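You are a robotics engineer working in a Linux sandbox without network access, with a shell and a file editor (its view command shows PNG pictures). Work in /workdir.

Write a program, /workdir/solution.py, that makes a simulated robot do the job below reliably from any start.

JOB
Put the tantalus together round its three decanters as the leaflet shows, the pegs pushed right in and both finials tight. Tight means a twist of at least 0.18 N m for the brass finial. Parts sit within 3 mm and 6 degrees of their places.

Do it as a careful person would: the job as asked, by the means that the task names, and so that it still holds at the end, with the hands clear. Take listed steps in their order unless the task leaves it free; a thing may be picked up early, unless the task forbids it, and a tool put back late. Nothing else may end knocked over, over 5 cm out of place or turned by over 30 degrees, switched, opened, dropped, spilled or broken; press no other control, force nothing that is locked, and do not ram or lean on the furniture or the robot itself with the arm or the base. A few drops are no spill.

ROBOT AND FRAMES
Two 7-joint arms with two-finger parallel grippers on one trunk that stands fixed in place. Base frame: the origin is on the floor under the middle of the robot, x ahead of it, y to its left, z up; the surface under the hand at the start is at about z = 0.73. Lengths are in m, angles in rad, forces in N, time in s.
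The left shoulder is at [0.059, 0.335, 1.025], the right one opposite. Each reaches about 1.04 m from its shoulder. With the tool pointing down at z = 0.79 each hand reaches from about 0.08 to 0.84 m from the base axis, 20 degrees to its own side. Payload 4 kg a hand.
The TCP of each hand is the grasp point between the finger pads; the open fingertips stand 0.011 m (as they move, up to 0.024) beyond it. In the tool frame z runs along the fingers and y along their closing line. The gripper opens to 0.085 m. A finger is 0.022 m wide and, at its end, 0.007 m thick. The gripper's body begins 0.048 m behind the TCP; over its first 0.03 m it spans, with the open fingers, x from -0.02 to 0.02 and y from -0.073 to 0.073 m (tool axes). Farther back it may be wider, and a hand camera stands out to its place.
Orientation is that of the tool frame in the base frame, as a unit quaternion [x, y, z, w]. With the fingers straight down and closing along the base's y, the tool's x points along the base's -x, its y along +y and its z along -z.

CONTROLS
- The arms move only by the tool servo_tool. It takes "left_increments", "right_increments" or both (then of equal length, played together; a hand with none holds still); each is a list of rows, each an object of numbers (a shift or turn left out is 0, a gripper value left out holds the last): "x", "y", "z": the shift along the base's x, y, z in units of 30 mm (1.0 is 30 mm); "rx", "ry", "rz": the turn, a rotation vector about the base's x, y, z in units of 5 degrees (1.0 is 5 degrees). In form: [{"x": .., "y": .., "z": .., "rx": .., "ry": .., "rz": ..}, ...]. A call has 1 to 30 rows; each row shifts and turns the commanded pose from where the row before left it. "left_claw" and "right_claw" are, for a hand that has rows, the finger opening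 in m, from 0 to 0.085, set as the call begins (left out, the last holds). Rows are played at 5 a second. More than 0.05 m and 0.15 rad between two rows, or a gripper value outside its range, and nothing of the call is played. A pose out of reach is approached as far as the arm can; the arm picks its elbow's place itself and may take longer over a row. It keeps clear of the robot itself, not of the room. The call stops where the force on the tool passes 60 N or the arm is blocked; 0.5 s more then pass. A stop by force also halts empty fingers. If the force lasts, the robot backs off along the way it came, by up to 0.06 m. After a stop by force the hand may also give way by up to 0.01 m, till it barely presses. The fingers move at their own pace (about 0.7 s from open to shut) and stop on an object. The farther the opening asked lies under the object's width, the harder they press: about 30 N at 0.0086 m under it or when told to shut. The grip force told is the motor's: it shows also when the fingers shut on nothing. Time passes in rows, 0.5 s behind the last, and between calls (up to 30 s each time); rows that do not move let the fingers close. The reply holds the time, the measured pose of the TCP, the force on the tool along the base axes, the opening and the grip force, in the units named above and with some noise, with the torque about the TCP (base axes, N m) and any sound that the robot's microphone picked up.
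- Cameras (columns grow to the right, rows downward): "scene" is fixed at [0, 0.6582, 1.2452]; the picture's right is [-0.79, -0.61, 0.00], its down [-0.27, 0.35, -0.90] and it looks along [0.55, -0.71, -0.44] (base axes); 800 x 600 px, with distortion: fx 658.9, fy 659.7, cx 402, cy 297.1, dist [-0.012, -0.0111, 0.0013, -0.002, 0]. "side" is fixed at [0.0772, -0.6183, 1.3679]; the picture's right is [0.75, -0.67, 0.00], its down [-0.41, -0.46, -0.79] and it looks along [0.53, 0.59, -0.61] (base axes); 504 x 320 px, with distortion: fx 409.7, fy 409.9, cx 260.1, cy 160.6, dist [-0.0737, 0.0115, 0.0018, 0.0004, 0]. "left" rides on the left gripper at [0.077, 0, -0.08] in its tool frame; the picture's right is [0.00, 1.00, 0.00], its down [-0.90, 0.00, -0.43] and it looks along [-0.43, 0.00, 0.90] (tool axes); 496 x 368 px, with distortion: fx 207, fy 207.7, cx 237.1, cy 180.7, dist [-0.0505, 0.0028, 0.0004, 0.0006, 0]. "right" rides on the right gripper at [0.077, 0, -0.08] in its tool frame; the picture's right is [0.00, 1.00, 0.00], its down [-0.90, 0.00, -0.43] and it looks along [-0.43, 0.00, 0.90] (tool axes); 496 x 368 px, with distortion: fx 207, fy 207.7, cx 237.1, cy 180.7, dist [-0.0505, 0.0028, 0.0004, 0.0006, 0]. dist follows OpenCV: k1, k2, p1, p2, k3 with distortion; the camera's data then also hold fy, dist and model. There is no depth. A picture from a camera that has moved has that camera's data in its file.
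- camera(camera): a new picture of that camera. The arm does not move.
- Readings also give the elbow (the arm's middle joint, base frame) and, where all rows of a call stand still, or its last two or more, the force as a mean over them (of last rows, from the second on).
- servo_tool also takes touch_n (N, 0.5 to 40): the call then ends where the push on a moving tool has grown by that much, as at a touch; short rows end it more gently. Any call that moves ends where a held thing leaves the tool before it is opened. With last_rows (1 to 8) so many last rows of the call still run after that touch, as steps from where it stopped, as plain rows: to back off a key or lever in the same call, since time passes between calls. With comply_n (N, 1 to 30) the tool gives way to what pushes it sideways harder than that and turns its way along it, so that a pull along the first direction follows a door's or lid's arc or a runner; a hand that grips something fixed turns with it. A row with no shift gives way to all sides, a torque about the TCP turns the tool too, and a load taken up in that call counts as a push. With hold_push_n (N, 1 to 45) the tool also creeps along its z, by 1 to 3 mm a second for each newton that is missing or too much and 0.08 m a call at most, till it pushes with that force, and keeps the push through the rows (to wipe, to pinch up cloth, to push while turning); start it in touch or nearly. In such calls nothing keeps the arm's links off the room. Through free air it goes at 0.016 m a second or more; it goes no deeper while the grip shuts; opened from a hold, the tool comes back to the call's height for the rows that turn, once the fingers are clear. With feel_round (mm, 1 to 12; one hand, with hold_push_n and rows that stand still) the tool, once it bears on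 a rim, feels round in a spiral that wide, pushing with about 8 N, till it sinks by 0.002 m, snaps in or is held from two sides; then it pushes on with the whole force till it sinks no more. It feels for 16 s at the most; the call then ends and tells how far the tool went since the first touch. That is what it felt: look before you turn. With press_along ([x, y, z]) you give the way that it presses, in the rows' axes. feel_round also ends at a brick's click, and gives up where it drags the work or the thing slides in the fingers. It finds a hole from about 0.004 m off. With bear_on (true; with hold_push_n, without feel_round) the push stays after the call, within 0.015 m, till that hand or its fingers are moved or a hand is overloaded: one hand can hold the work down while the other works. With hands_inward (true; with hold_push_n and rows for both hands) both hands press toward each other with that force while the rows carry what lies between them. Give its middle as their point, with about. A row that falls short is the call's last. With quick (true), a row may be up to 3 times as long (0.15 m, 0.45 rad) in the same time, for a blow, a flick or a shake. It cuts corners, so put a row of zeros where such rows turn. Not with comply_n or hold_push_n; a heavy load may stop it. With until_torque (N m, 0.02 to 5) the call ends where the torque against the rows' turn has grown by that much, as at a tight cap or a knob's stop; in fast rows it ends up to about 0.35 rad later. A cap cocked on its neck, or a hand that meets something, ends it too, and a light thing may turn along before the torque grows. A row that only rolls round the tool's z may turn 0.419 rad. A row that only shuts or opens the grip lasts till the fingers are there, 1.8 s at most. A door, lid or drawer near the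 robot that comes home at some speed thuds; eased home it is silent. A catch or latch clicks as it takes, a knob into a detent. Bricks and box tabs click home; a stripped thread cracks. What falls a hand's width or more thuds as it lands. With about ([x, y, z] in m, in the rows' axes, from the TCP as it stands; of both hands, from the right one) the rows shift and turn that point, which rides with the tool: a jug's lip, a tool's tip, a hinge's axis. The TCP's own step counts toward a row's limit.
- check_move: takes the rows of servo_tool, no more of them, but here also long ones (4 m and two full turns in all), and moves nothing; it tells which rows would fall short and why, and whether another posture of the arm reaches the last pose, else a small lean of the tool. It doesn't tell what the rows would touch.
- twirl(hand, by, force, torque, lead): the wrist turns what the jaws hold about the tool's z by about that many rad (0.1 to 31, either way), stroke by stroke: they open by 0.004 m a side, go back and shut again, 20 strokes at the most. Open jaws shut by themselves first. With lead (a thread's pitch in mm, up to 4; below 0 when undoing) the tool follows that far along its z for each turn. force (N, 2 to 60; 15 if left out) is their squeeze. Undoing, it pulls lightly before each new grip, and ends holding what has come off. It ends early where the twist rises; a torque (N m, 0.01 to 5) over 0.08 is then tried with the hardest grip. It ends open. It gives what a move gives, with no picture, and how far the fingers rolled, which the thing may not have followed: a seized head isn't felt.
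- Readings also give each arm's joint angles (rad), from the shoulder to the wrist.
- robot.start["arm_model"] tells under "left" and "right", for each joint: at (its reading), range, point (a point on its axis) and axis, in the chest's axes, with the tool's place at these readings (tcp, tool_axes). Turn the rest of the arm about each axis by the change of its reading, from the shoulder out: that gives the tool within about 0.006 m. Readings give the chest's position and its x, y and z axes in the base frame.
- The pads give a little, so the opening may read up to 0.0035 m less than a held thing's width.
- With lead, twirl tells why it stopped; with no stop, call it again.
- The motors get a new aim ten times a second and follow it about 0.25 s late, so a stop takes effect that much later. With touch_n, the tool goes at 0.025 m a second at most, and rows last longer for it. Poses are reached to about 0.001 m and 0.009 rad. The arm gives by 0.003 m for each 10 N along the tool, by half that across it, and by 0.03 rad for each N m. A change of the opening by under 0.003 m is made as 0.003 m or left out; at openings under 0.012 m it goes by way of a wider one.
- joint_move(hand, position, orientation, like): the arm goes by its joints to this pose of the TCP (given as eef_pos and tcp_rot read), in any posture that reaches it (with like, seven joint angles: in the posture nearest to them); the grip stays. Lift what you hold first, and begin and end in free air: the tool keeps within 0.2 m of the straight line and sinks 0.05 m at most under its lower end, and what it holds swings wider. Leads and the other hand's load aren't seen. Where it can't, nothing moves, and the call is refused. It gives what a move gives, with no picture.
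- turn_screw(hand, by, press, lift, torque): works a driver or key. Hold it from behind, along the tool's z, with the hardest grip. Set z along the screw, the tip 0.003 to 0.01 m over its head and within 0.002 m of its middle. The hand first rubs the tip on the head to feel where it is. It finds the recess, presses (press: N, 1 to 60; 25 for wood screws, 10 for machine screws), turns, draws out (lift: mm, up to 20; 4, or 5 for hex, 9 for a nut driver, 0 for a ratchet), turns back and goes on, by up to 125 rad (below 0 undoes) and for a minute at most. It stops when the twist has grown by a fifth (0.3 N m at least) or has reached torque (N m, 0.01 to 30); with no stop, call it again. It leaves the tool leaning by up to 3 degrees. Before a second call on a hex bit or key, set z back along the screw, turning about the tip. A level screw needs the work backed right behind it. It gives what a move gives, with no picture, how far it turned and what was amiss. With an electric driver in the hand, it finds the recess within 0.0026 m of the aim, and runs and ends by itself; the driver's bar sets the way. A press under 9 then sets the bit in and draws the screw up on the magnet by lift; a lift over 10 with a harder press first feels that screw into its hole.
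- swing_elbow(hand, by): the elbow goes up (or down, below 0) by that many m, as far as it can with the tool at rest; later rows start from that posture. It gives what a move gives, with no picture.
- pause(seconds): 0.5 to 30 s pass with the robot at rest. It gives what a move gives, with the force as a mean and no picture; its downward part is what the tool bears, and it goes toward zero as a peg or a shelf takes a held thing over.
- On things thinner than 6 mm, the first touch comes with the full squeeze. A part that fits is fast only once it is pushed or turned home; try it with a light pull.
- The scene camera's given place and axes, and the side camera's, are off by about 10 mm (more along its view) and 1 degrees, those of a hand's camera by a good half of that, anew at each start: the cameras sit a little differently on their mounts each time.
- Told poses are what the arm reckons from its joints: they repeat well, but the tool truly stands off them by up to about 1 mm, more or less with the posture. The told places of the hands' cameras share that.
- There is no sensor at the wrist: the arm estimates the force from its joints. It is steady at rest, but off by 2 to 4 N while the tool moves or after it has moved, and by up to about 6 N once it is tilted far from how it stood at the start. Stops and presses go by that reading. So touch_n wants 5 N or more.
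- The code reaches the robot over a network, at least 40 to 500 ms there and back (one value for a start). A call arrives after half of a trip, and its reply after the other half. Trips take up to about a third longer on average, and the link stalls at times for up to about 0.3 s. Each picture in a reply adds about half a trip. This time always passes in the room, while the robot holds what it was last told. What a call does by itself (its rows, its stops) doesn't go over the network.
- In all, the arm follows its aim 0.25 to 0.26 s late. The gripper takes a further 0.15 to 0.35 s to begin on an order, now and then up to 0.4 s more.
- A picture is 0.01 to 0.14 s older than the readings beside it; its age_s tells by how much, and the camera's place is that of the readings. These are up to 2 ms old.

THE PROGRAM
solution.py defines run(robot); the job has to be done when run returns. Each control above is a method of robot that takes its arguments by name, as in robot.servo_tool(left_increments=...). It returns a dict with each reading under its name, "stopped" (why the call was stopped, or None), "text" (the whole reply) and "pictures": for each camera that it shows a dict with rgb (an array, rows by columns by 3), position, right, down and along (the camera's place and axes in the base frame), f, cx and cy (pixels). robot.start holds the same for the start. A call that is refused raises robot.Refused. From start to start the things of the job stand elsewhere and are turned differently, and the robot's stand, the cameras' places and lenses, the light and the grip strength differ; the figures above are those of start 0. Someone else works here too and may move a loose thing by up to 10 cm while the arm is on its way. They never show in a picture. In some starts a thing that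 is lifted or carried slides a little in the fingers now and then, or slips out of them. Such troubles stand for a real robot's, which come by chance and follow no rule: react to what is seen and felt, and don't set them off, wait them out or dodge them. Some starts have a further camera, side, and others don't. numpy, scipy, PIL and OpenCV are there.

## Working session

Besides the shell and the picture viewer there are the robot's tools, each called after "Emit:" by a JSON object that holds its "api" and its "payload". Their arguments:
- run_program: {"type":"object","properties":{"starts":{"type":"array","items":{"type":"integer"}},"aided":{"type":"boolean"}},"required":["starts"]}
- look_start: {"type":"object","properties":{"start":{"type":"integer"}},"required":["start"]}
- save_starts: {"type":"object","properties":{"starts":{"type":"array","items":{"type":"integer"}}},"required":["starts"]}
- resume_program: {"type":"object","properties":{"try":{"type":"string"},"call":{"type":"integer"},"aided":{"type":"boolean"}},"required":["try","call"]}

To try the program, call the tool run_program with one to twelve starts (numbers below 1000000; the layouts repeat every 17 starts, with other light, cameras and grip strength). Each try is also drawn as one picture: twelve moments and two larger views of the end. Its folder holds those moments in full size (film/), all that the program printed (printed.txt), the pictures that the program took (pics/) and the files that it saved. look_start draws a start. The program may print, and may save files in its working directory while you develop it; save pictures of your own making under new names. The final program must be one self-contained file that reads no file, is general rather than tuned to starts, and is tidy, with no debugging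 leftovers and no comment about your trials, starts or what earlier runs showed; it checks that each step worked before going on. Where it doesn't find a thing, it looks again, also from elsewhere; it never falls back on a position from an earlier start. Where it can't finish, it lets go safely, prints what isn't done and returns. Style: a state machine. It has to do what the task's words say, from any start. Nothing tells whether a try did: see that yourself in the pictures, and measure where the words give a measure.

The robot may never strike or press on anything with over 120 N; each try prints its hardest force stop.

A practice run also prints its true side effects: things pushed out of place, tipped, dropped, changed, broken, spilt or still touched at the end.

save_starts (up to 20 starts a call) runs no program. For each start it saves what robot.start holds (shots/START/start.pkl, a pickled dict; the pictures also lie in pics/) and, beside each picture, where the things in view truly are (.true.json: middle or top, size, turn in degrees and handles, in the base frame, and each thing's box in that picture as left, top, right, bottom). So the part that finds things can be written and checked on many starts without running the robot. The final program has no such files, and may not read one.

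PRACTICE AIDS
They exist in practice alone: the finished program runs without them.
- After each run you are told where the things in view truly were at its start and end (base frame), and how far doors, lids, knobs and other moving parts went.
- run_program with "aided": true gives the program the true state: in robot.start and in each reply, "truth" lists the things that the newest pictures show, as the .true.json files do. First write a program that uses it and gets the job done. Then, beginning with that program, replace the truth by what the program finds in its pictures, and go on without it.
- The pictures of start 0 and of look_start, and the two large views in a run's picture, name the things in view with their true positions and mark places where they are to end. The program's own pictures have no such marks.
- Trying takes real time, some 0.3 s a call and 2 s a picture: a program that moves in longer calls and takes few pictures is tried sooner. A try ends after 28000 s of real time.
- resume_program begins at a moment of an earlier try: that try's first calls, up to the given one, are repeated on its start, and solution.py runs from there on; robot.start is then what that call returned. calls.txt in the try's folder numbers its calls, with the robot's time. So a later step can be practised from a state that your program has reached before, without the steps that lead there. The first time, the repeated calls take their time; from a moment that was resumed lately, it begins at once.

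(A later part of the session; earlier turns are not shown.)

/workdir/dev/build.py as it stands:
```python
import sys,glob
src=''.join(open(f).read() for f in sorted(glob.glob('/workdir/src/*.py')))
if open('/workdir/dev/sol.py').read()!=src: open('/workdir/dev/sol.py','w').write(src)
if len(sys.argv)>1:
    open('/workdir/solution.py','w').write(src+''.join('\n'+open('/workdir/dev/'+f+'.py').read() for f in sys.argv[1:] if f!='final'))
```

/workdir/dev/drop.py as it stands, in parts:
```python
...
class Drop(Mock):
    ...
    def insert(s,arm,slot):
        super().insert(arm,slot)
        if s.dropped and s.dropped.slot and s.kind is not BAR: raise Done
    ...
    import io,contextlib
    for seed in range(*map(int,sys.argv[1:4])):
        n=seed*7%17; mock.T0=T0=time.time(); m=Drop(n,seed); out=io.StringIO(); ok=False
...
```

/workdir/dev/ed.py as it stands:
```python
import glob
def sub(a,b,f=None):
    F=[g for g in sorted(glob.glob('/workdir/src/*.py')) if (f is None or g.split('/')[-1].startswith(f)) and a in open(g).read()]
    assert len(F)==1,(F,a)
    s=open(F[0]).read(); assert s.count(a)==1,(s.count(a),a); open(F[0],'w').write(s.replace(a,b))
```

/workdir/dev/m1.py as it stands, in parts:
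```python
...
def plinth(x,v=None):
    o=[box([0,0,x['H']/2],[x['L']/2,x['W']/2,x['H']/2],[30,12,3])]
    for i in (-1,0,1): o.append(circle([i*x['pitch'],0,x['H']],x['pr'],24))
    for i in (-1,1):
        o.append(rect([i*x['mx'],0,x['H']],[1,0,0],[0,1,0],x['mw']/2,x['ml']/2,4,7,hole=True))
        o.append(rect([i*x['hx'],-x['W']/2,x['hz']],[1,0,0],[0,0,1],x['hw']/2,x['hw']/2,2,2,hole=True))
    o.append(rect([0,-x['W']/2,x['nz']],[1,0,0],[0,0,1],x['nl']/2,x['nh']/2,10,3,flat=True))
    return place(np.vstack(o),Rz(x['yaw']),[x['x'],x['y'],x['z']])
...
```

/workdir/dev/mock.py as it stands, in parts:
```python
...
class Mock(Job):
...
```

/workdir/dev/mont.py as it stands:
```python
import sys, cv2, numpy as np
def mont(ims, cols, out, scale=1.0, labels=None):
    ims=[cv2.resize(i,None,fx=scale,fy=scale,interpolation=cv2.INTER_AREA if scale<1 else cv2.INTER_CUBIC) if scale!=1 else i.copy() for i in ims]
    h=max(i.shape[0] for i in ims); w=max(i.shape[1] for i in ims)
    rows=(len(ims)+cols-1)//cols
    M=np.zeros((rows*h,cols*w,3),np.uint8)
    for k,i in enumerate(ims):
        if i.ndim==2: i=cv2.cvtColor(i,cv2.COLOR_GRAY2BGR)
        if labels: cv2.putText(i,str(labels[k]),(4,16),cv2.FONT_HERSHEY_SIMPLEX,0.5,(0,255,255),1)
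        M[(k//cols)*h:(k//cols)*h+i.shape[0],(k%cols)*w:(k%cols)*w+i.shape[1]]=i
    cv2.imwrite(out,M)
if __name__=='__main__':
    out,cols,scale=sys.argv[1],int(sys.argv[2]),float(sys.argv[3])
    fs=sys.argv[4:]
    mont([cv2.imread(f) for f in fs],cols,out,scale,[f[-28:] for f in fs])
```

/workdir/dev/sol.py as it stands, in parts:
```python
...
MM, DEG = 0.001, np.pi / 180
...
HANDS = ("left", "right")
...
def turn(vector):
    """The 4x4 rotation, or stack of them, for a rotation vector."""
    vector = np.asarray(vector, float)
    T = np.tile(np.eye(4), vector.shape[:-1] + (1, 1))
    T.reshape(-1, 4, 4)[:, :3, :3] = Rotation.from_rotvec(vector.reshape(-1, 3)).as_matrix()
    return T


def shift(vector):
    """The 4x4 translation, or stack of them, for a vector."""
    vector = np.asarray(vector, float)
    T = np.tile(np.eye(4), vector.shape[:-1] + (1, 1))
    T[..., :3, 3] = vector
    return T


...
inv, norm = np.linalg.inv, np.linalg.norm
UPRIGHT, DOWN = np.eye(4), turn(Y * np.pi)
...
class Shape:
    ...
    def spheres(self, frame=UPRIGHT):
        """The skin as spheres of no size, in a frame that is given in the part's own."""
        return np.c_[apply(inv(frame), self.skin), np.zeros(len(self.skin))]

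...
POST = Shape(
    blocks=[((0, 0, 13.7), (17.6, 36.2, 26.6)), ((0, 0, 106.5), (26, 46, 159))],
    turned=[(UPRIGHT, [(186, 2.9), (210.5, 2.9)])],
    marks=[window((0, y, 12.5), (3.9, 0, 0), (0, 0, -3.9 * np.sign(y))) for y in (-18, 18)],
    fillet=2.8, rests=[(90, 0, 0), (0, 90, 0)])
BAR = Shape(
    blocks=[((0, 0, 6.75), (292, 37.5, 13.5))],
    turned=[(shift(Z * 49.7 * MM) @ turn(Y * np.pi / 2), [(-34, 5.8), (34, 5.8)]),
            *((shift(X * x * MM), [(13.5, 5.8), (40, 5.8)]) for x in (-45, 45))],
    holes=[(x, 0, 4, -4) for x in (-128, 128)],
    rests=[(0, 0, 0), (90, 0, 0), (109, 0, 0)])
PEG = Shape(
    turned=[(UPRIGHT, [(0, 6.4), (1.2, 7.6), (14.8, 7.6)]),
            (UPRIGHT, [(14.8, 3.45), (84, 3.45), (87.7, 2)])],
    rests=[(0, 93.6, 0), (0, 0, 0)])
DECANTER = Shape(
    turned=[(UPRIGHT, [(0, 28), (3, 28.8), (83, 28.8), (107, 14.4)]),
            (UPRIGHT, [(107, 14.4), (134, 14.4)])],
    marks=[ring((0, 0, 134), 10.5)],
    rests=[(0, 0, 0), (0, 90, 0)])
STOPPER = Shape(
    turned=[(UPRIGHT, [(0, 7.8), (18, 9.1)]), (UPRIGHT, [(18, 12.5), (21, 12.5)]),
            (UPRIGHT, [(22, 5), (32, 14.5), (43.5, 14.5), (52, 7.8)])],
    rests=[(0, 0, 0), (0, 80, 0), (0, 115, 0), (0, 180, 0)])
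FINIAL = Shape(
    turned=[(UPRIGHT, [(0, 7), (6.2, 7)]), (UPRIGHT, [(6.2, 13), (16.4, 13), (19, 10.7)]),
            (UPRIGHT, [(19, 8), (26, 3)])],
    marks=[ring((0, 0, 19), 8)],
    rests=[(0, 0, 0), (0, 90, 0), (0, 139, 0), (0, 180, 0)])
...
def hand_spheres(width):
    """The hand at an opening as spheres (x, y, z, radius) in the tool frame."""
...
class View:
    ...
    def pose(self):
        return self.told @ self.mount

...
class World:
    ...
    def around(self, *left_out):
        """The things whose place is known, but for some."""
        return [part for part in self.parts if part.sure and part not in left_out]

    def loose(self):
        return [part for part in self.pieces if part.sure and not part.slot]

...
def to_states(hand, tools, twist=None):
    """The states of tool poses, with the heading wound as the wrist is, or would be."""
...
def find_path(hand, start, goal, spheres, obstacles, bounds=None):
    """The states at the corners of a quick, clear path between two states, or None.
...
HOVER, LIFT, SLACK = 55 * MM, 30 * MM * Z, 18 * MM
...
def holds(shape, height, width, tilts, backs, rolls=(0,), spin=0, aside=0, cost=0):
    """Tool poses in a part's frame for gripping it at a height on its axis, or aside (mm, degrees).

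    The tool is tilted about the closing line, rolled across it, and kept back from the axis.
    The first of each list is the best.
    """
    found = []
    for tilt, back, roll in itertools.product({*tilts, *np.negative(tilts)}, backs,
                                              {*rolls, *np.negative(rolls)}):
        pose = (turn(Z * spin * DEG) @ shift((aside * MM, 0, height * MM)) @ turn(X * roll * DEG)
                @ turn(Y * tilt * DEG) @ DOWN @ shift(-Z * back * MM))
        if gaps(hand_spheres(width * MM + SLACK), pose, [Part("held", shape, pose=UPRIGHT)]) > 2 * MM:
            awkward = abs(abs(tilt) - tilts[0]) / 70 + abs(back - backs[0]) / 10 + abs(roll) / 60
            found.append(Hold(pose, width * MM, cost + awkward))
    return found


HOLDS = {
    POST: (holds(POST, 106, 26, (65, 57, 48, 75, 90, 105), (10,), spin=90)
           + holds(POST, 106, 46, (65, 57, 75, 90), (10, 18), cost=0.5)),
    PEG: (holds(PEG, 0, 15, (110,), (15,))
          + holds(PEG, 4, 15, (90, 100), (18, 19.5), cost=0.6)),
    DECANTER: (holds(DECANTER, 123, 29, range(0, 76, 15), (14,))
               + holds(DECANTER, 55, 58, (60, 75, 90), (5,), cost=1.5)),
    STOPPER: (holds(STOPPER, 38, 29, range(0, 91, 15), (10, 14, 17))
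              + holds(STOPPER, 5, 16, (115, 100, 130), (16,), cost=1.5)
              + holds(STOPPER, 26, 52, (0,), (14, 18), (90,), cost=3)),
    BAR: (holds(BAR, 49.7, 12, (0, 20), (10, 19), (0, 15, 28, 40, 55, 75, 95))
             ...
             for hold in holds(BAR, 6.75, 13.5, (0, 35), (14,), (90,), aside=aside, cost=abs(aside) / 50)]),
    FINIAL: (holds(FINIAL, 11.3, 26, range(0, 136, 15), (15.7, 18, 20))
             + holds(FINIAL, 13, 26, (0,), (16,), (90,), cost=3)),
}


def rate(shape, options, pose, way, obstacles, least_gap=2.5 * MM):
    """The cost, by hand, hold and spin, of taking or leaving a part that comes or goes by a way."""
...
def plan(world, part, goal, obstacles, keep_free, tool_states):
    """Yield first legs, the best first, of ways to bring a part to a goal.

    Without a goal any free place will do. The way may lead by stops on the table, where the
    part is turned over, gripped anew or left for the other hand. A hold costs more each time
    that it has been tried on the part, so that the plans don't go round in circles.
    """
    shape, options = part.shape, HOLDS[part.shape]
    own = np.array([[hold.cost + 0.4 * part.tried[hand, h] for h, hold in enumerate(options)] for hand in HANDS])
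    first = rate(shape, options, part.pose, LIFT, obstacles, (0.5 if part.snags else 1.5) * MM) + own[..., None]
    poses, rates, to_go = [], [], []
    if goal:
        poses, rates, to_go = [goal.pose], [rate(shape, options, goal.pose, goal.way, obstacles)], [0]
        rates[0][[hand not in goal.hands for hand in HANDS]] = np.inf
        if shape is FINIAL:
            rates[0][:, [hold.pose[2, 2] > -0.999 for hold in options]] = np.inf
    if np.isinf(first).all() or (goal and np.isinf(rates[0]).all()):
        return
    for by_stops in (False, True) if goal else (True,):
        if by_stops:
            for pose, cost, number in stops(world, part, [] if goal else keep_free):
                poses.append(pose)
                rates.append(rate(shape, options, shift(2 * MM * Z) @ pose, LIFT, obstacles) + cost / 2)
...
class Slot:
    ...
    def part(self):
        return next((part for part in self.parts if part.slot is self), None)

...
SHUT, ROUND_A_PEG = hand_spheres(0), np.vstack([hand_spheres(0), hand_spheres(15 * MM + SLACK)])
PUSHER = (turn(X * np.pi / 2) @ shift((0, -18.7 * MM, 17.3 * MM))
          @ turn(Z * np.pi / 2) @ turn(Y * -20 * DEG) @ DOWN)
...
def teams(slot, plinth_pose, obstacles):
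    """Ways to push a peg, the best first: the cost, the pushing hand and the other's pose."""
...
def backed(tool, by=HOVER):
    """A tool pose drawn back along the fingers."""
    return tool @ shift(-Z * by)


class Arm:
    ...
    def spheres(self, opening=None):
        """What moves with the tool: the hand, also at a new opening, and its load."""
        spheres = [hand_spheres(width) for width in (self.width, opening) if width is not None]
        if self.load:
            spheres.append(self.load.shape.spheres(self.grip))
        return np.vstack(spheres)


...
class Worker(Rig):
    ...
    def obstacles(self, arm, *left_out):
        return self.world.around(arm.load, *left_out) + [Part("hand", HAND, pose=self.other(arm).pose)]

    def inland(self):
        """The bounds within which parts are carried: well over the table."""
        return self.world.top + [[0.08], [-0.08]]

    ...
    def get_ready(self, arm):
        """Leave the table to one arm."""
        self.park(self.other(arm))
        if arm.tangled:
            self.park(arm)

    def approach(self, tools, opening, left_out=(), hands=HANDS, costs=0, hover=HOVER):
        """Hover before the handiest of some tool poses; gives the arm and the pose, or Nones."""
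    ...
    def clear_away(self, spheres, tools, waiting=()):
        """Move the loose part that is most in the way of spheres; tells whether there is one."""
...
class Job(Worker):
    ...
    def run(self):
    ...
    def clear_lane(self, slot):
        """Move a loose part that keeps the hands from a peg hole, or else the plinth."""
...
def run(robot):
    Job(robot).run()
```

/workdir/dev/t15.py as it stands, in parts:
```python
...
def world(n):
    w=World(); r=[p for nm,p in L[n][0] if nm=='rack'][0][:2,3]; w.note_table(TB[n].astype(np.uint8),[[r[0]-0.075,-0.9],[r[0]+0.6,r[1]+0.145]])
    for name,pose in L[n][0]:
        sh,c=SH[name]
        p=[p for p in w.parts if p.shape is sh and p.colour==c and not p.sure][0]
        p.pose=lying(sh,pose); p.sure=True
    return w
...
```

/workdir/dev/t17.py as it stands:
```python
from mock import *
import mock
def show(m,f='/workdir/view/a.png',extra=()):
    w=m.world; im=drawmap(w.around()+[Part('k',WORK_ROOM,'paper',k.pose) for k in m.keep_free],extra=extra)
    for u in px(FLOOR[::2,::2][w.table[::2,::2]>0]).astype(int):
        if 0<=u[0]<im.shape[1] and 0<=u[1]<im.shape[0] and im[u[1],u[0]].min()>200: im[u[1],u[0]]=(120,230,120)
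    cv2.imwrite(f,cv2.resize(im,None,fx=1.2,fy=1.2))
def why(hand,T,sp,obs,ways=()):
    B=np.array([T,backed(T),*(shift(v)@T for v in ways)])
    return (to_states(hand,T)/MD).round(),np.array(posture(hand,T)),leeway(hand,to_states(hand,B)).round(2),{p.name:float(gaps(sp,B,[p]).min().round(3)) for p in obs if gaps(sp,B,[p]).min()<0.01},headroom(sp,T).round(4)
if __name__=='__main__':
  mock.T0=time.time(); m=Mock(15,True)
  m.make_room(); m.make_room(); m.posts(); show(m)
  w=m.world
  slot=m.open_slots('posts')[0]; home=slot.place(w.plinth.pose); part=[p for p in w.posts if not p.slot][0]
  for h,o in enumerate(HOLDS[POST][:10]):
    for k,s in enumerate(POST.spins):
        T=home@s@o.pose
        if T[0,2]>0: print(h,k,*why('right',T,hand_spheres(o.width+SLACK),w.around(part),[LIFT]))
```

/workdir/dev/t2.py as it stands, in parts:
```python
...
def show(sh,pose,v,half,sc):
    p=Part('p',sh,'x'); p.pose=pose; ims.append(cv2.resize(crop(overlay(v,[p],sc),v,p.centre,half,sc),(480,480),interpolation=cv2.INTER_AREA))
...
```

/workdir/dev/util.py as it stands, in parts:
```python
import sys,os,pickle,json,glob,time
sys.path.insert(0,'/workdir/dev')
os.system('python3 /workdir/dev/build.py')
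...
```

View /workdir/view/a.png

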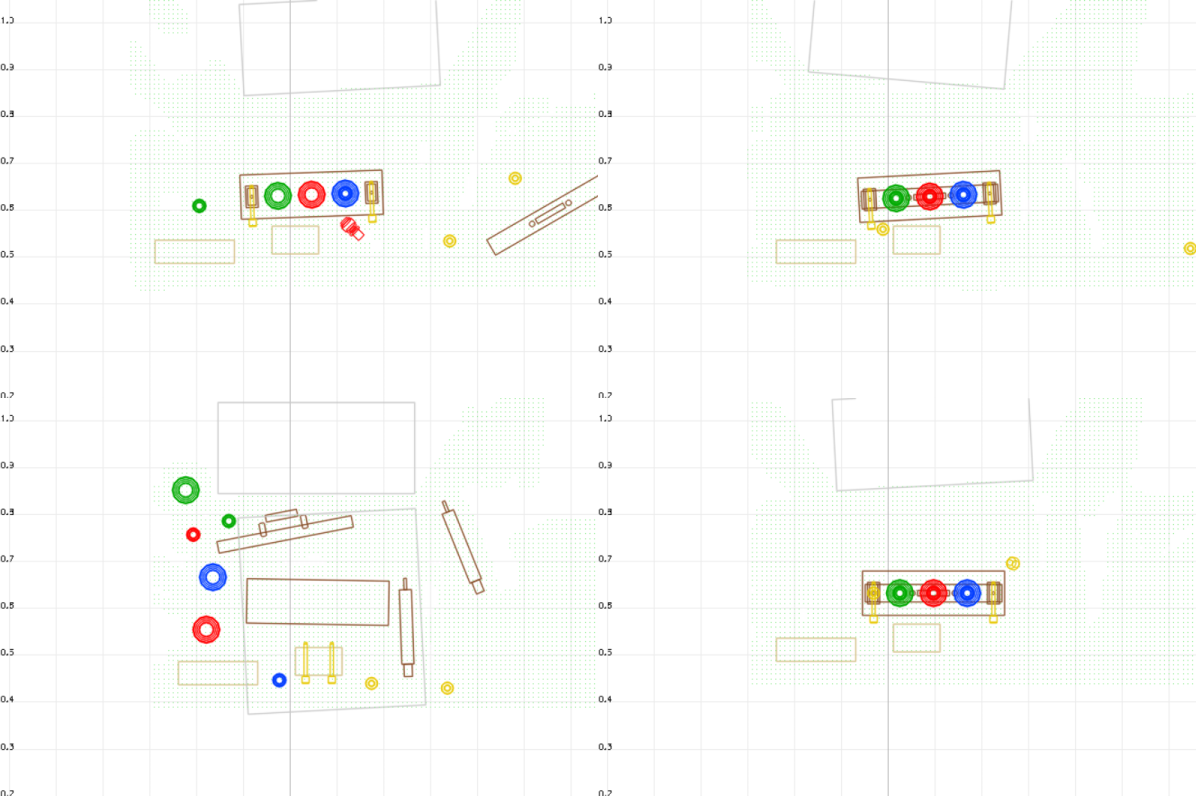

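```bash
cd /workdir/dev; cat > /tmp/e4.py <<'EOF'
import sys; sys.path.insert(0,'/workdir/dev')
from ed import sub
sub('''pose = (turn(Z * spin * DEG) @ shift((aside * MM, 0, height * MM)) @ turn(X * roll * DEG)''','''pose = (shift((aside * MM, 0, height * MM)) @ turn(Z * spin * DEG) @ turn(X * roll * DEG)''')
sub("rests=[(0, 93.6, 0), (0, 0, 0)])","rests=[(0, 93.6, 0)])")
sub('''    STOPPER: (holds(STOPPER, 38, 29, range(0, 91, 15), (10, 14, 17))
              + holds(STOPPER, 5, 16, (115, 100, 130), (16,), cost=1.5)
              + holds(STOPPER, 26, 52, (0,), (14, 18), (90,), cost=3)),''','''    STOPPER: (holds(STOPPER, 38, 29, range(0, 121, 15), (10, 14, 17))
              + holds(STOPPER, 5, 16, (115, 100, 130), (16,), cost=1.5)),''')
sub('''    FINIAL: (holds(FINIAL, 11.3, 26, range(0, 136, 15), (15.7, 18, 20))
             + holds(FINIAL, 13, 26, (0,), (16,), (90,), cost=3)),
}
''','''    FINIAL: holds(FINIAL, 11.3, 26, range(0, 136, 15), (15.7, 18, 20)),
}
MAKESHIFT_HOLDS = {
    POST: [hold for height in (50, 165) for width, spin in ((26, 90), (46, 0))
           for hold in holds(POST, height, width, (90, 60, 120), (16,), spin=spin, cost=2)],
    PEG: [hold for height, back in ((28, 19.5), (50, 21), (72, 22))
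          for hold in (holds(PEG, height, 7, (93,), (back,), cost=2)
                       + holds(PEG, height, 7, (63, 123), (back + 3,), cost=2))],
    DECANTER: holds(DECANTER, 45, 58, (105, 120, 135), (8,), cost=2),
    STOPPER: (holds(STOPPER, 26, 52, (0, 20, 40), (14, 18), (90,), cost=2)
              + holds(STOPPER, 38, 29, (135, 150), (14,), cost=2)
              + holds(STOPPER, 36, 33, (90, 70, 110, 45, 135, 20, 160), (17,), (25, 50, 70), cost=3)),
    BAR: [hold for aside in (-45, 45) for hold in holds(BAR, 28, 12, (90, 110, 130), (16,), (0,), 90, aside, 2)],
    FINIAL: holds(FINIAL, 12, 26, (90, 70, 110, 45, 135, 20, 160, 0, 180), (19,), (0, 25, 50, 70, 90), cost=2),
}
''')
sub('''    that it has been tried on the part, so that the plans don't go round in circles.
    """
    shape, options = part.shape, HOLDS[part.shape]
''','''    that it has been tried on the part, so that the plans don't go round in circles. Makeshift
    holds only serve to get a part out of a corner.
    """
    shape = part.shape
    options = HOLDS[shape] + (MAKESHIFT_HOLDS[shape] if part.snags else [])
''')
sub('''        rates[0][[hand not in goal.hands for hand in HANDS]] = np.inf
''','''        rates[0][[hand not in goal.hands for hand in HANDS]] = rates[0][:, len(HOLDS[shape]):] = np.inf
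''')
EOF
python3 /tmp/e4.py; python3 - <<'EOF'
import time,sys; sys.path.insert(0,'/workdir/dev'); t=time.time()
from util import *
print(time.time()-t,[(len(HOLDS[s]),len(MAKESHIFT_HOLDS[s])) for s in HOLDS])
EOF
sed -i 's/for seed in range(\*map(int,sys.argv\[1:4\])):/for seed in eval(sys.argv[1]):/' drop.py
(OMP_NUM_THREADS=1 timeout 570 python3 drop.py '[1,3,5,7,13,19,25]' > /tmp/d1.txt 2>&1 & OMP_NUM_THREADS=1 timeout 570 python3 drop.py '[31,37,43,46,49,55,59]' > /tmp/d2.txt 2>&1; wait; cat /tmp/d1.txt /tmp/d2.txt | cut -c1-170)
```

```text
0.5160820484161377 [(28, 24), (10, 18), (17, 6), (57, 60), (102, 4), (57, 153)]
FAIL 1 7 peg rest 0 at [457.  23.] cpu 49 pegR* pegL pegR* pegR* pegR* pegR* pegR* pegR* 1 pegs: the hands don't get at the peg
ok   3 4 red stopper rest 1 at [ 562. -132.] cpu 24 stoL* stoL stoR 1 
FAIL 5 1 finial rest 3 at [561.  12.] cpu 39 finR* finL 10 finials: the hands don't get at the finial
ok   7 15 peg rest 0 at [ 456. -291.] cpu 9 pegR* pegL 0 
ok   13 6 peg rest 0 at [ 534. -139.] cpu 11 pegR* pegR* pegL 1 
ok   19 14 peg rest 0 at [ 481. -115.] cpu 24 pegR* pegR* pegR* pegR* pegR* pegR* pegL 1 
ok   25 5 peg rest 0 at [453. -32.] cpu 8 pegL 0 
FAIL 31 13 peg rest 0 at [534.  60.] cpu 15  10 pegs: the hands don't get at the peg
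ok   37 4 peg rest 0 at [500.  88.] cpu 12 pegR* pegL finR* pegR* pegL 1 
ok   43 12 peg rest 0 at [ 387. -215.] cpu 14 pegR* pegR* pegL 1 
FAIL 46 16 bar rest 2 at [779.  15.] cpu 10  10 make_room: the hands don't get at the bar
ok   49 3 peg rest 0 at [456.  40.] cpu 12 pegR* pegR pegR* pegL 0 
ok   55 11 peg rest 0 at [ 429. -106.] cpu 8 pegL 0 
ok   59 5 finial rest 2 at [ 698. -265.] cpu 24 finR* finR* finR 1 
```

```bash
cd /workdir/dev; cat > t45.py <<'EOF'
from drop import *
seed=int(sys.argv[1]); mock.T0=time.time(); m=Drop(seed*7%17,seed,True)
class Stop(Exception): pass
_t=Drop.take
def take(s,*a):
    if 'DROP' in s.legs and len(s.legs)-s.legs.index('DROP')>int(sys.argv[2]): raise Stop
    s.v='DROP' in s.legs
    if s.v: print('hold',a[2].hold,end='')
    _t(s,*a)
Drop.take=take
try: m.run()
except (Stop,Done): pass
show(m)
EOF
OMP_NUM_THREADS=1 python3 t45.py 1 8
```

```text
pegs: dropped
pegs: the hands don't get at the peg
hold 16  take peg right [463.  26. 757.   0.   1. 386.] -> [ 694. -390.  757.   -0.    1.  180.] stop 169 12
hold 0  take peg left [386. -88. 760.   0. -20.   0.] -> [468.  32. 763.  15. -20.  -3.]  204 12
hold 8  take peg right [ 739. -390.  756.   -0.    4.  180.] -> [ 397. -221.  756.    0.    4.  330.] stop 303 13
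hold 4  take peg right [ 397. -221.  756.    0.   -4.  150.] -> [ 631. -390.  756.    0.   -4.  180.] stop 329 14
hold 5  take peg right [ 631. -390.  758.    0.   -4.  180.] -> [ 397. -221.  758.    0.   -4.  150.] stop 356 15
hold 4  take peg right [ 397. -221.  756.    0.   -4.  150.] -> [ 631. -390.  756.    0.   -4.  180.] stop 378 16
hold 5  take peg right [ 631. -390.  758.    0.   -4.  180.] -> [ 397. -221.  758.    0.   -4.  150.] stop 400 17
hold 9  take peg right [ 397. -221.  758.    0.    4.  330.] -> [ 739. -390.  758.   -0.    4.  180.] stop 422 18
```

View /workdir/view/a.png

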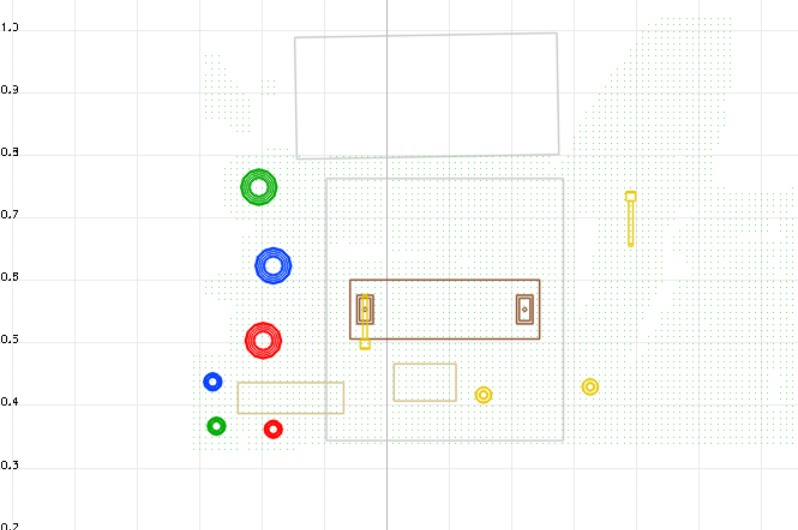

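```bash
cd /workdir/dev; cat > t46.py <<'EOF'
from drop import *
seed=int(sys.argv[1]); mock.T0=time.time(); m=Drop(seed*7%17,seed,False)
class Stop(Exception): pass
_b=Mock.bring; last=[]
def bring(s,part,goal=None,waiting=()):
    if 'DROP' in s.legs and len(s.legs)-s.legs.index('DROP')>int(sys.argv[2]): last[:]=[part,goal]; raise Stop
    return _b(s,part,goal,waiting)
Mock.bring=bring
try: m.run()
except (Stop,Done): pass
w=m.world; show(m); part,goal=last; H=HOLDS[part.shape]
print(part.centre,goal and goal.hands)
a=rate(part.shape,H,part.pose,LIFT,w.around(part),1.5*MM).min(-1)
c=rate(part.shape,H,goal.pose,goal.way,w.around(part)).min(-1) if goal else a
for h,o in enumerate(H):
    if np.isfinite(np.r_[a[:,h],c[:,h]]).any(): print(h,(Rotation.from_matrix((o.pose@DOWN)[:3,:3]).as_rotvec()/DEG).round(),round(o.cost,2),'take',a[:,h],'goal',c[:,h])
for leg in itertools.islice(plan(w,part,goal,w.around(part),m.keep_free,[a.state for a in m.arms.values()]),6):
    arm=m.arms[leg.hand]; m.get_ready(arm); way=goal.way if leg.stop is None else LIFT
    take, leave = (to_states(arm.hand, tool) for tool in (leg.take, leg.leave))
    hover, lifted, before = (state + np.r_[by, 0, 0, 0] for state, by in ((take, -HOVER * leg.take[:3, 2]), (take, LIFT), (leave, way)))
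    laden = np.vstack([hand_spheres(leg.width), part.shape.spheres(inv(part.pose) @ leg.take)])
    there = find_path(arm.hand, arm.state, hover, arm.spheres(leg.width + SLACK), m.obstacles(arm))
    on=find_path(arm.hand, lifted, before, laden, m.obstacles(arm, part), m.inland())
    print(leg.hand,leg.hold,leg.stop is None,(lifted/MD).round(),(before/MD).round(),there is not None,on is not None)
EOF
OMP_NUM_THREADS=1 python3 t46.py 1 3
```

```text
pegs: dropped
pegs: the hands don't get at the peg
[ 0.43 -0.24  0.74] None
2 [  -0. -100.   -0.] 0.74 take [ 0. inf] goal [ 0. inf]
3 [  -0. -100.   -0.] 0.89 take [ 0. inf] goal [ 0. inf]
4 [ 0. 90.  0.] 0.6 take [0.03 0.62] goal [0.03 0.62]
5 [ 0. 90.  0.] 0.75 take [0.03 0.6 ] goal [0.03 0.6 ]
6 [  0. 100.   0.] 0.74 take [ 0. inf] goal [ 0. inf]
7 [  0. 100.   0.] 0.89 take [ 0. inf] goal [ 0. inf]
8 [ -0. -90.  -0.] 0.6 take [0.08 0.62] goal [0.08 0.62]
9 [ -0. -90.  -0.] 0.75 take [0.08 0.6 ] goal [0.08 0.6 ]
right 4 False [ 397. -221.  786.    0.   -4.  150.] [ 631. -390.  786.    0.   -4.  180.] True True
right 5 False [ 397. -221.  788.    0.   -4.  150.] [ 631. -390.  788.    0.   -4.  180.] True True
right 9 False [ 397. -221.  788.    0.    4.  330.] [ 739. -390.  788.   -0.    4.  180.] True True
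right 4 False [ 397. -221.  786.    0.   -4.  150.] [ 426. -447.  786.    0.   -4.  120.] True True
right 4 False [ 397. -221.  786.    0.   -4.  150.] [ 412. -514.  786.    0.   -4.  210.] True True
right 4 False [ 397. -221.  786.    0.   -4.  150.] [ 406. -480.  786.    0.   -4.  180.] True True
```

```bash
cd /workdir/dev; cat > /tmp/e5.py <<'EOF'
import sys; sys.path.insert(0,'/workdir/dev')
from ed import sub
sub('''            options = teams(slot, plinth.pose, world.around(plinth, slot.part))
            if not options:
                return self.clear_lane(slot)
''','''            peg = self.part_for(slot)
            options = teams(slot, plinth.pose, world.around(plinth, peg))
            if not options:
                return self.clear_lane(slot, peg)
''')
sub("teams(slot, plinth.pose, world.around(plinth, slot.part, arm.load))","teams(slot, plinth.pose, world.around(plinth, peg))")
sub("arm, _ = self.approach((slot.part.pose @ PUSHER)[None], 40 * MM, [slot.part], pushers)","arm, _ = self.approach((peg.pose @ PUSHER)[None], 40 * MM, [peg], pushers)")
sub("def clear_lane(self, slot):","def clear_lane(self, slot, peg):")
sub("options = teams(slot, pose, world.around(world.plinth, slot.part, *world.loose()))","options = teams(slot, pose, world.around(world.plinth, peg, *world.loose()))")
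sub('''        if not (self.clear_away(ROUND_A_PEG, lane) or self.clear_away(
                SHUT, np.array([options[0][2], backstop, backed(backstop, HOVER / 2), backed(backstop)]))):
''','''        behind = np.array([options[0][2], backstop, backed(backstop, HOVER / 2), backed(backstop)])
        if not (self.clear_away(ROUND_A_PEG, lane, [peg]) or self.clear_away(SHUT, behind, [peg])):
''')
sub('''    def fetch(self, slot, hands=HANDS):
        """Do the next move toward filling a slot; gives the arm if it holds the part before it."""
        home = slot.place(self.world.plinth.pose)
        part = min((part for part in slot.parts if not part.slot),
                   key=lambda part: (part.snags, norm(part.centre - home[:3, 3])))
''','''    def part_for(self, slot):
        """The part that is in a slot, or else the handiest of those that may go there."""
        place = slot.place(self.world.plinth.pose)[:3, 3]
        return slot.part or min((part for part in slot.parts if not part.slot),
                                key=lambda part: (part.snags, norm(part.centre - place)))

    def fetch(self, slot, hands=HANDS):
        """Do the next move toward filling a slot; gives the arm if it holds the part before it."""
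        part, home = self.part_for(slot), slot.place(self.world.plinth.pose)
''')
EOF
python3 /tmp/e5.py; python3 build.py
(OMP_NUM_THREADS=1 timeout 570 python3 drop.py '[1,13,19,37,49]+list(range(61,140,6))' > /tmp/d1.txt 2>&1 & OMP_NUM_THREADS=1 timeout 570 python3 drop.py '[k for k in range(60,100) if k%6 in (2,3,5)]' > /tmp/d2.txt 2>&1; wait; cat /tmp/d1.txt /tmp/d2.txt | cut -c1-170)
```

```text
ok   1 7 peg rest 0 at [457.  23.] cpu 15 pegR* pegL pegR* pegL 1 
ok   13 6 peg rest 0 at [ 534. -139.] cpu 12 pegR* pegR* pegL 1 
ok   19 14 peg rest 0 at [ 481. -115.] cpu 20 pegL* pegL 1 
ok   37 4 peg rest 0 at [500.  88.] cpu 11 pegR* pegL finR* pegR* pegL 1 
ok   49 3 peg rest 0 at [456.  40.] cpu 8 pegR 0 
ok   61 2 peg rest 0 at [508. -47.] cpu 8 pegL 0 
ok   67 10 peg rest 0 at [ 465. -165.] cpu 8 pegL 0 
ok   73 1 peg rest 0 at [ 559. -233.] cpu 12 pegL 0 
ok   79 9 peg rest 0 at [401.  63.] cpu 23 pegR pegR* pegL 1 
ok   85 0 peg rest 0 at [ 425. -106.] cpu 16 finR* pegL 0 
ok   91 8 peg rest 0 at [ 453. -220.] cpu 10 pegL 0 
ok   97 16 peg rest 0 at [427. -69.] cpu 8 pegL pegL 0 
ok   103 7 peg rest 0 at [ 382. -140.] cpu 12 pegL 1 
ok   109 15 peg rest 0 at [ 459. -303.] cpu 10 pegR* pegL 0 
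ok   115 6 peg rest 0 at [ 487. -101.] cpu 9 pegL 0 
ok   121 14 peg rest 0 at [476. 113.] cpu 12 pegR 0 
FAIL 127 5 peg rest 0 at [ 563. -198.] cpu 26  10 pegs: the hands don't get at the peg
ok   133 13 peg rest 0 at [476. -61.] cpu 8 pegL 0 
ok   139 4 peg rest 0 at [566.  98.] cpu 7 pegL 0 
ok   62 9 blue decanter rest 0 at [638. 194.] cpu 17 decL decL 0 
ok   63 16 blue stopper rest 2 at [478.  31.] cpu 27 stoR* pegL pegL decL decL decR stoR 0 
ok   65 13 finial rest 0 at [ 539. -141.] cpu 22 finL 0 
ok   68 0 red decanter rest 0 at [436. 223.] cpu 13 decL 0 
ok   69 7 red stopper rest 3 at [460.  48.] cpu 22 stoR stoR stoR* stoL 0 
ok   71 4 finial rest 1 at [ 565. -191.] cpu 36 finR* finL finL* finR* finR 1 
ok   74 8 red decanter rest 0 at [567. 205.] cpu 11 decL 0 
ok   75 15 blue stopper rest 0 at [592. 161.] cpu 18 stoR 0 
ok   77 12 finial rest 3 at [ 482. -328.] cpu 22 pegL decR decL decL stoL stoL stoR barR 0 
ok   80 16 blue decanter rest 0 at [687. 140.] cpu 9 decL 0 
ok   81 6 green stopper rest 1 at [528.  32.] cpu 21 stoR* pegL pegL decL decL decR stoR stoR 0 
ok   83 3 finial rest 1 at [ 354. -229.] cpu 23 finR* finR 0 
ok   86 7 blue decanter rest 1 at [682.  50.] cpu 12 decL 0 
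ok   87 14 green stopper rest 0 at [487.  91.] cpu 17 pegR finR* pegL decL decL decL stoL 0 
ok   89 11 finial rest 3 at [ 474. -271.] cpu 16 finR* finR* finL 0 
ok   92 15 red decanter rest 1 at [ 463. -350.] cpu 8 pegL finR* finR* pegL decR 0 
ok   93 5 green stopper rest 3 at [ 563. -526.] cpu 15 pegL pegL decL decL decL stoR stoR* stoR 0 
ok   95 2 finial rest 2 at [ 509. -436.] cpu 25 pegL decR decL decR stoR stoR stoR barR 0 
ok   98 6 red decanter rest 0 at [625. 206.] cpu 8 decL 0 
ok   99 13 green stopper rest 2 at [557. -85.] cpu 25 stoR* pegL decL decL decL stoR stoR 1 
```

```bash
cd /workdir; python3 dev/build.py hook; rm -rf backup/src_022; cp -r src backup/src_022; df -h /workdir | tail -1; du -sh runs; free -m | head -2
```

```text
/dev/vda        252G  2.2G   79G   3% /
651M	runs
               total        used        free      shared  buff/cache   available
Mem:            3984         329        3541          13         342        3655
```

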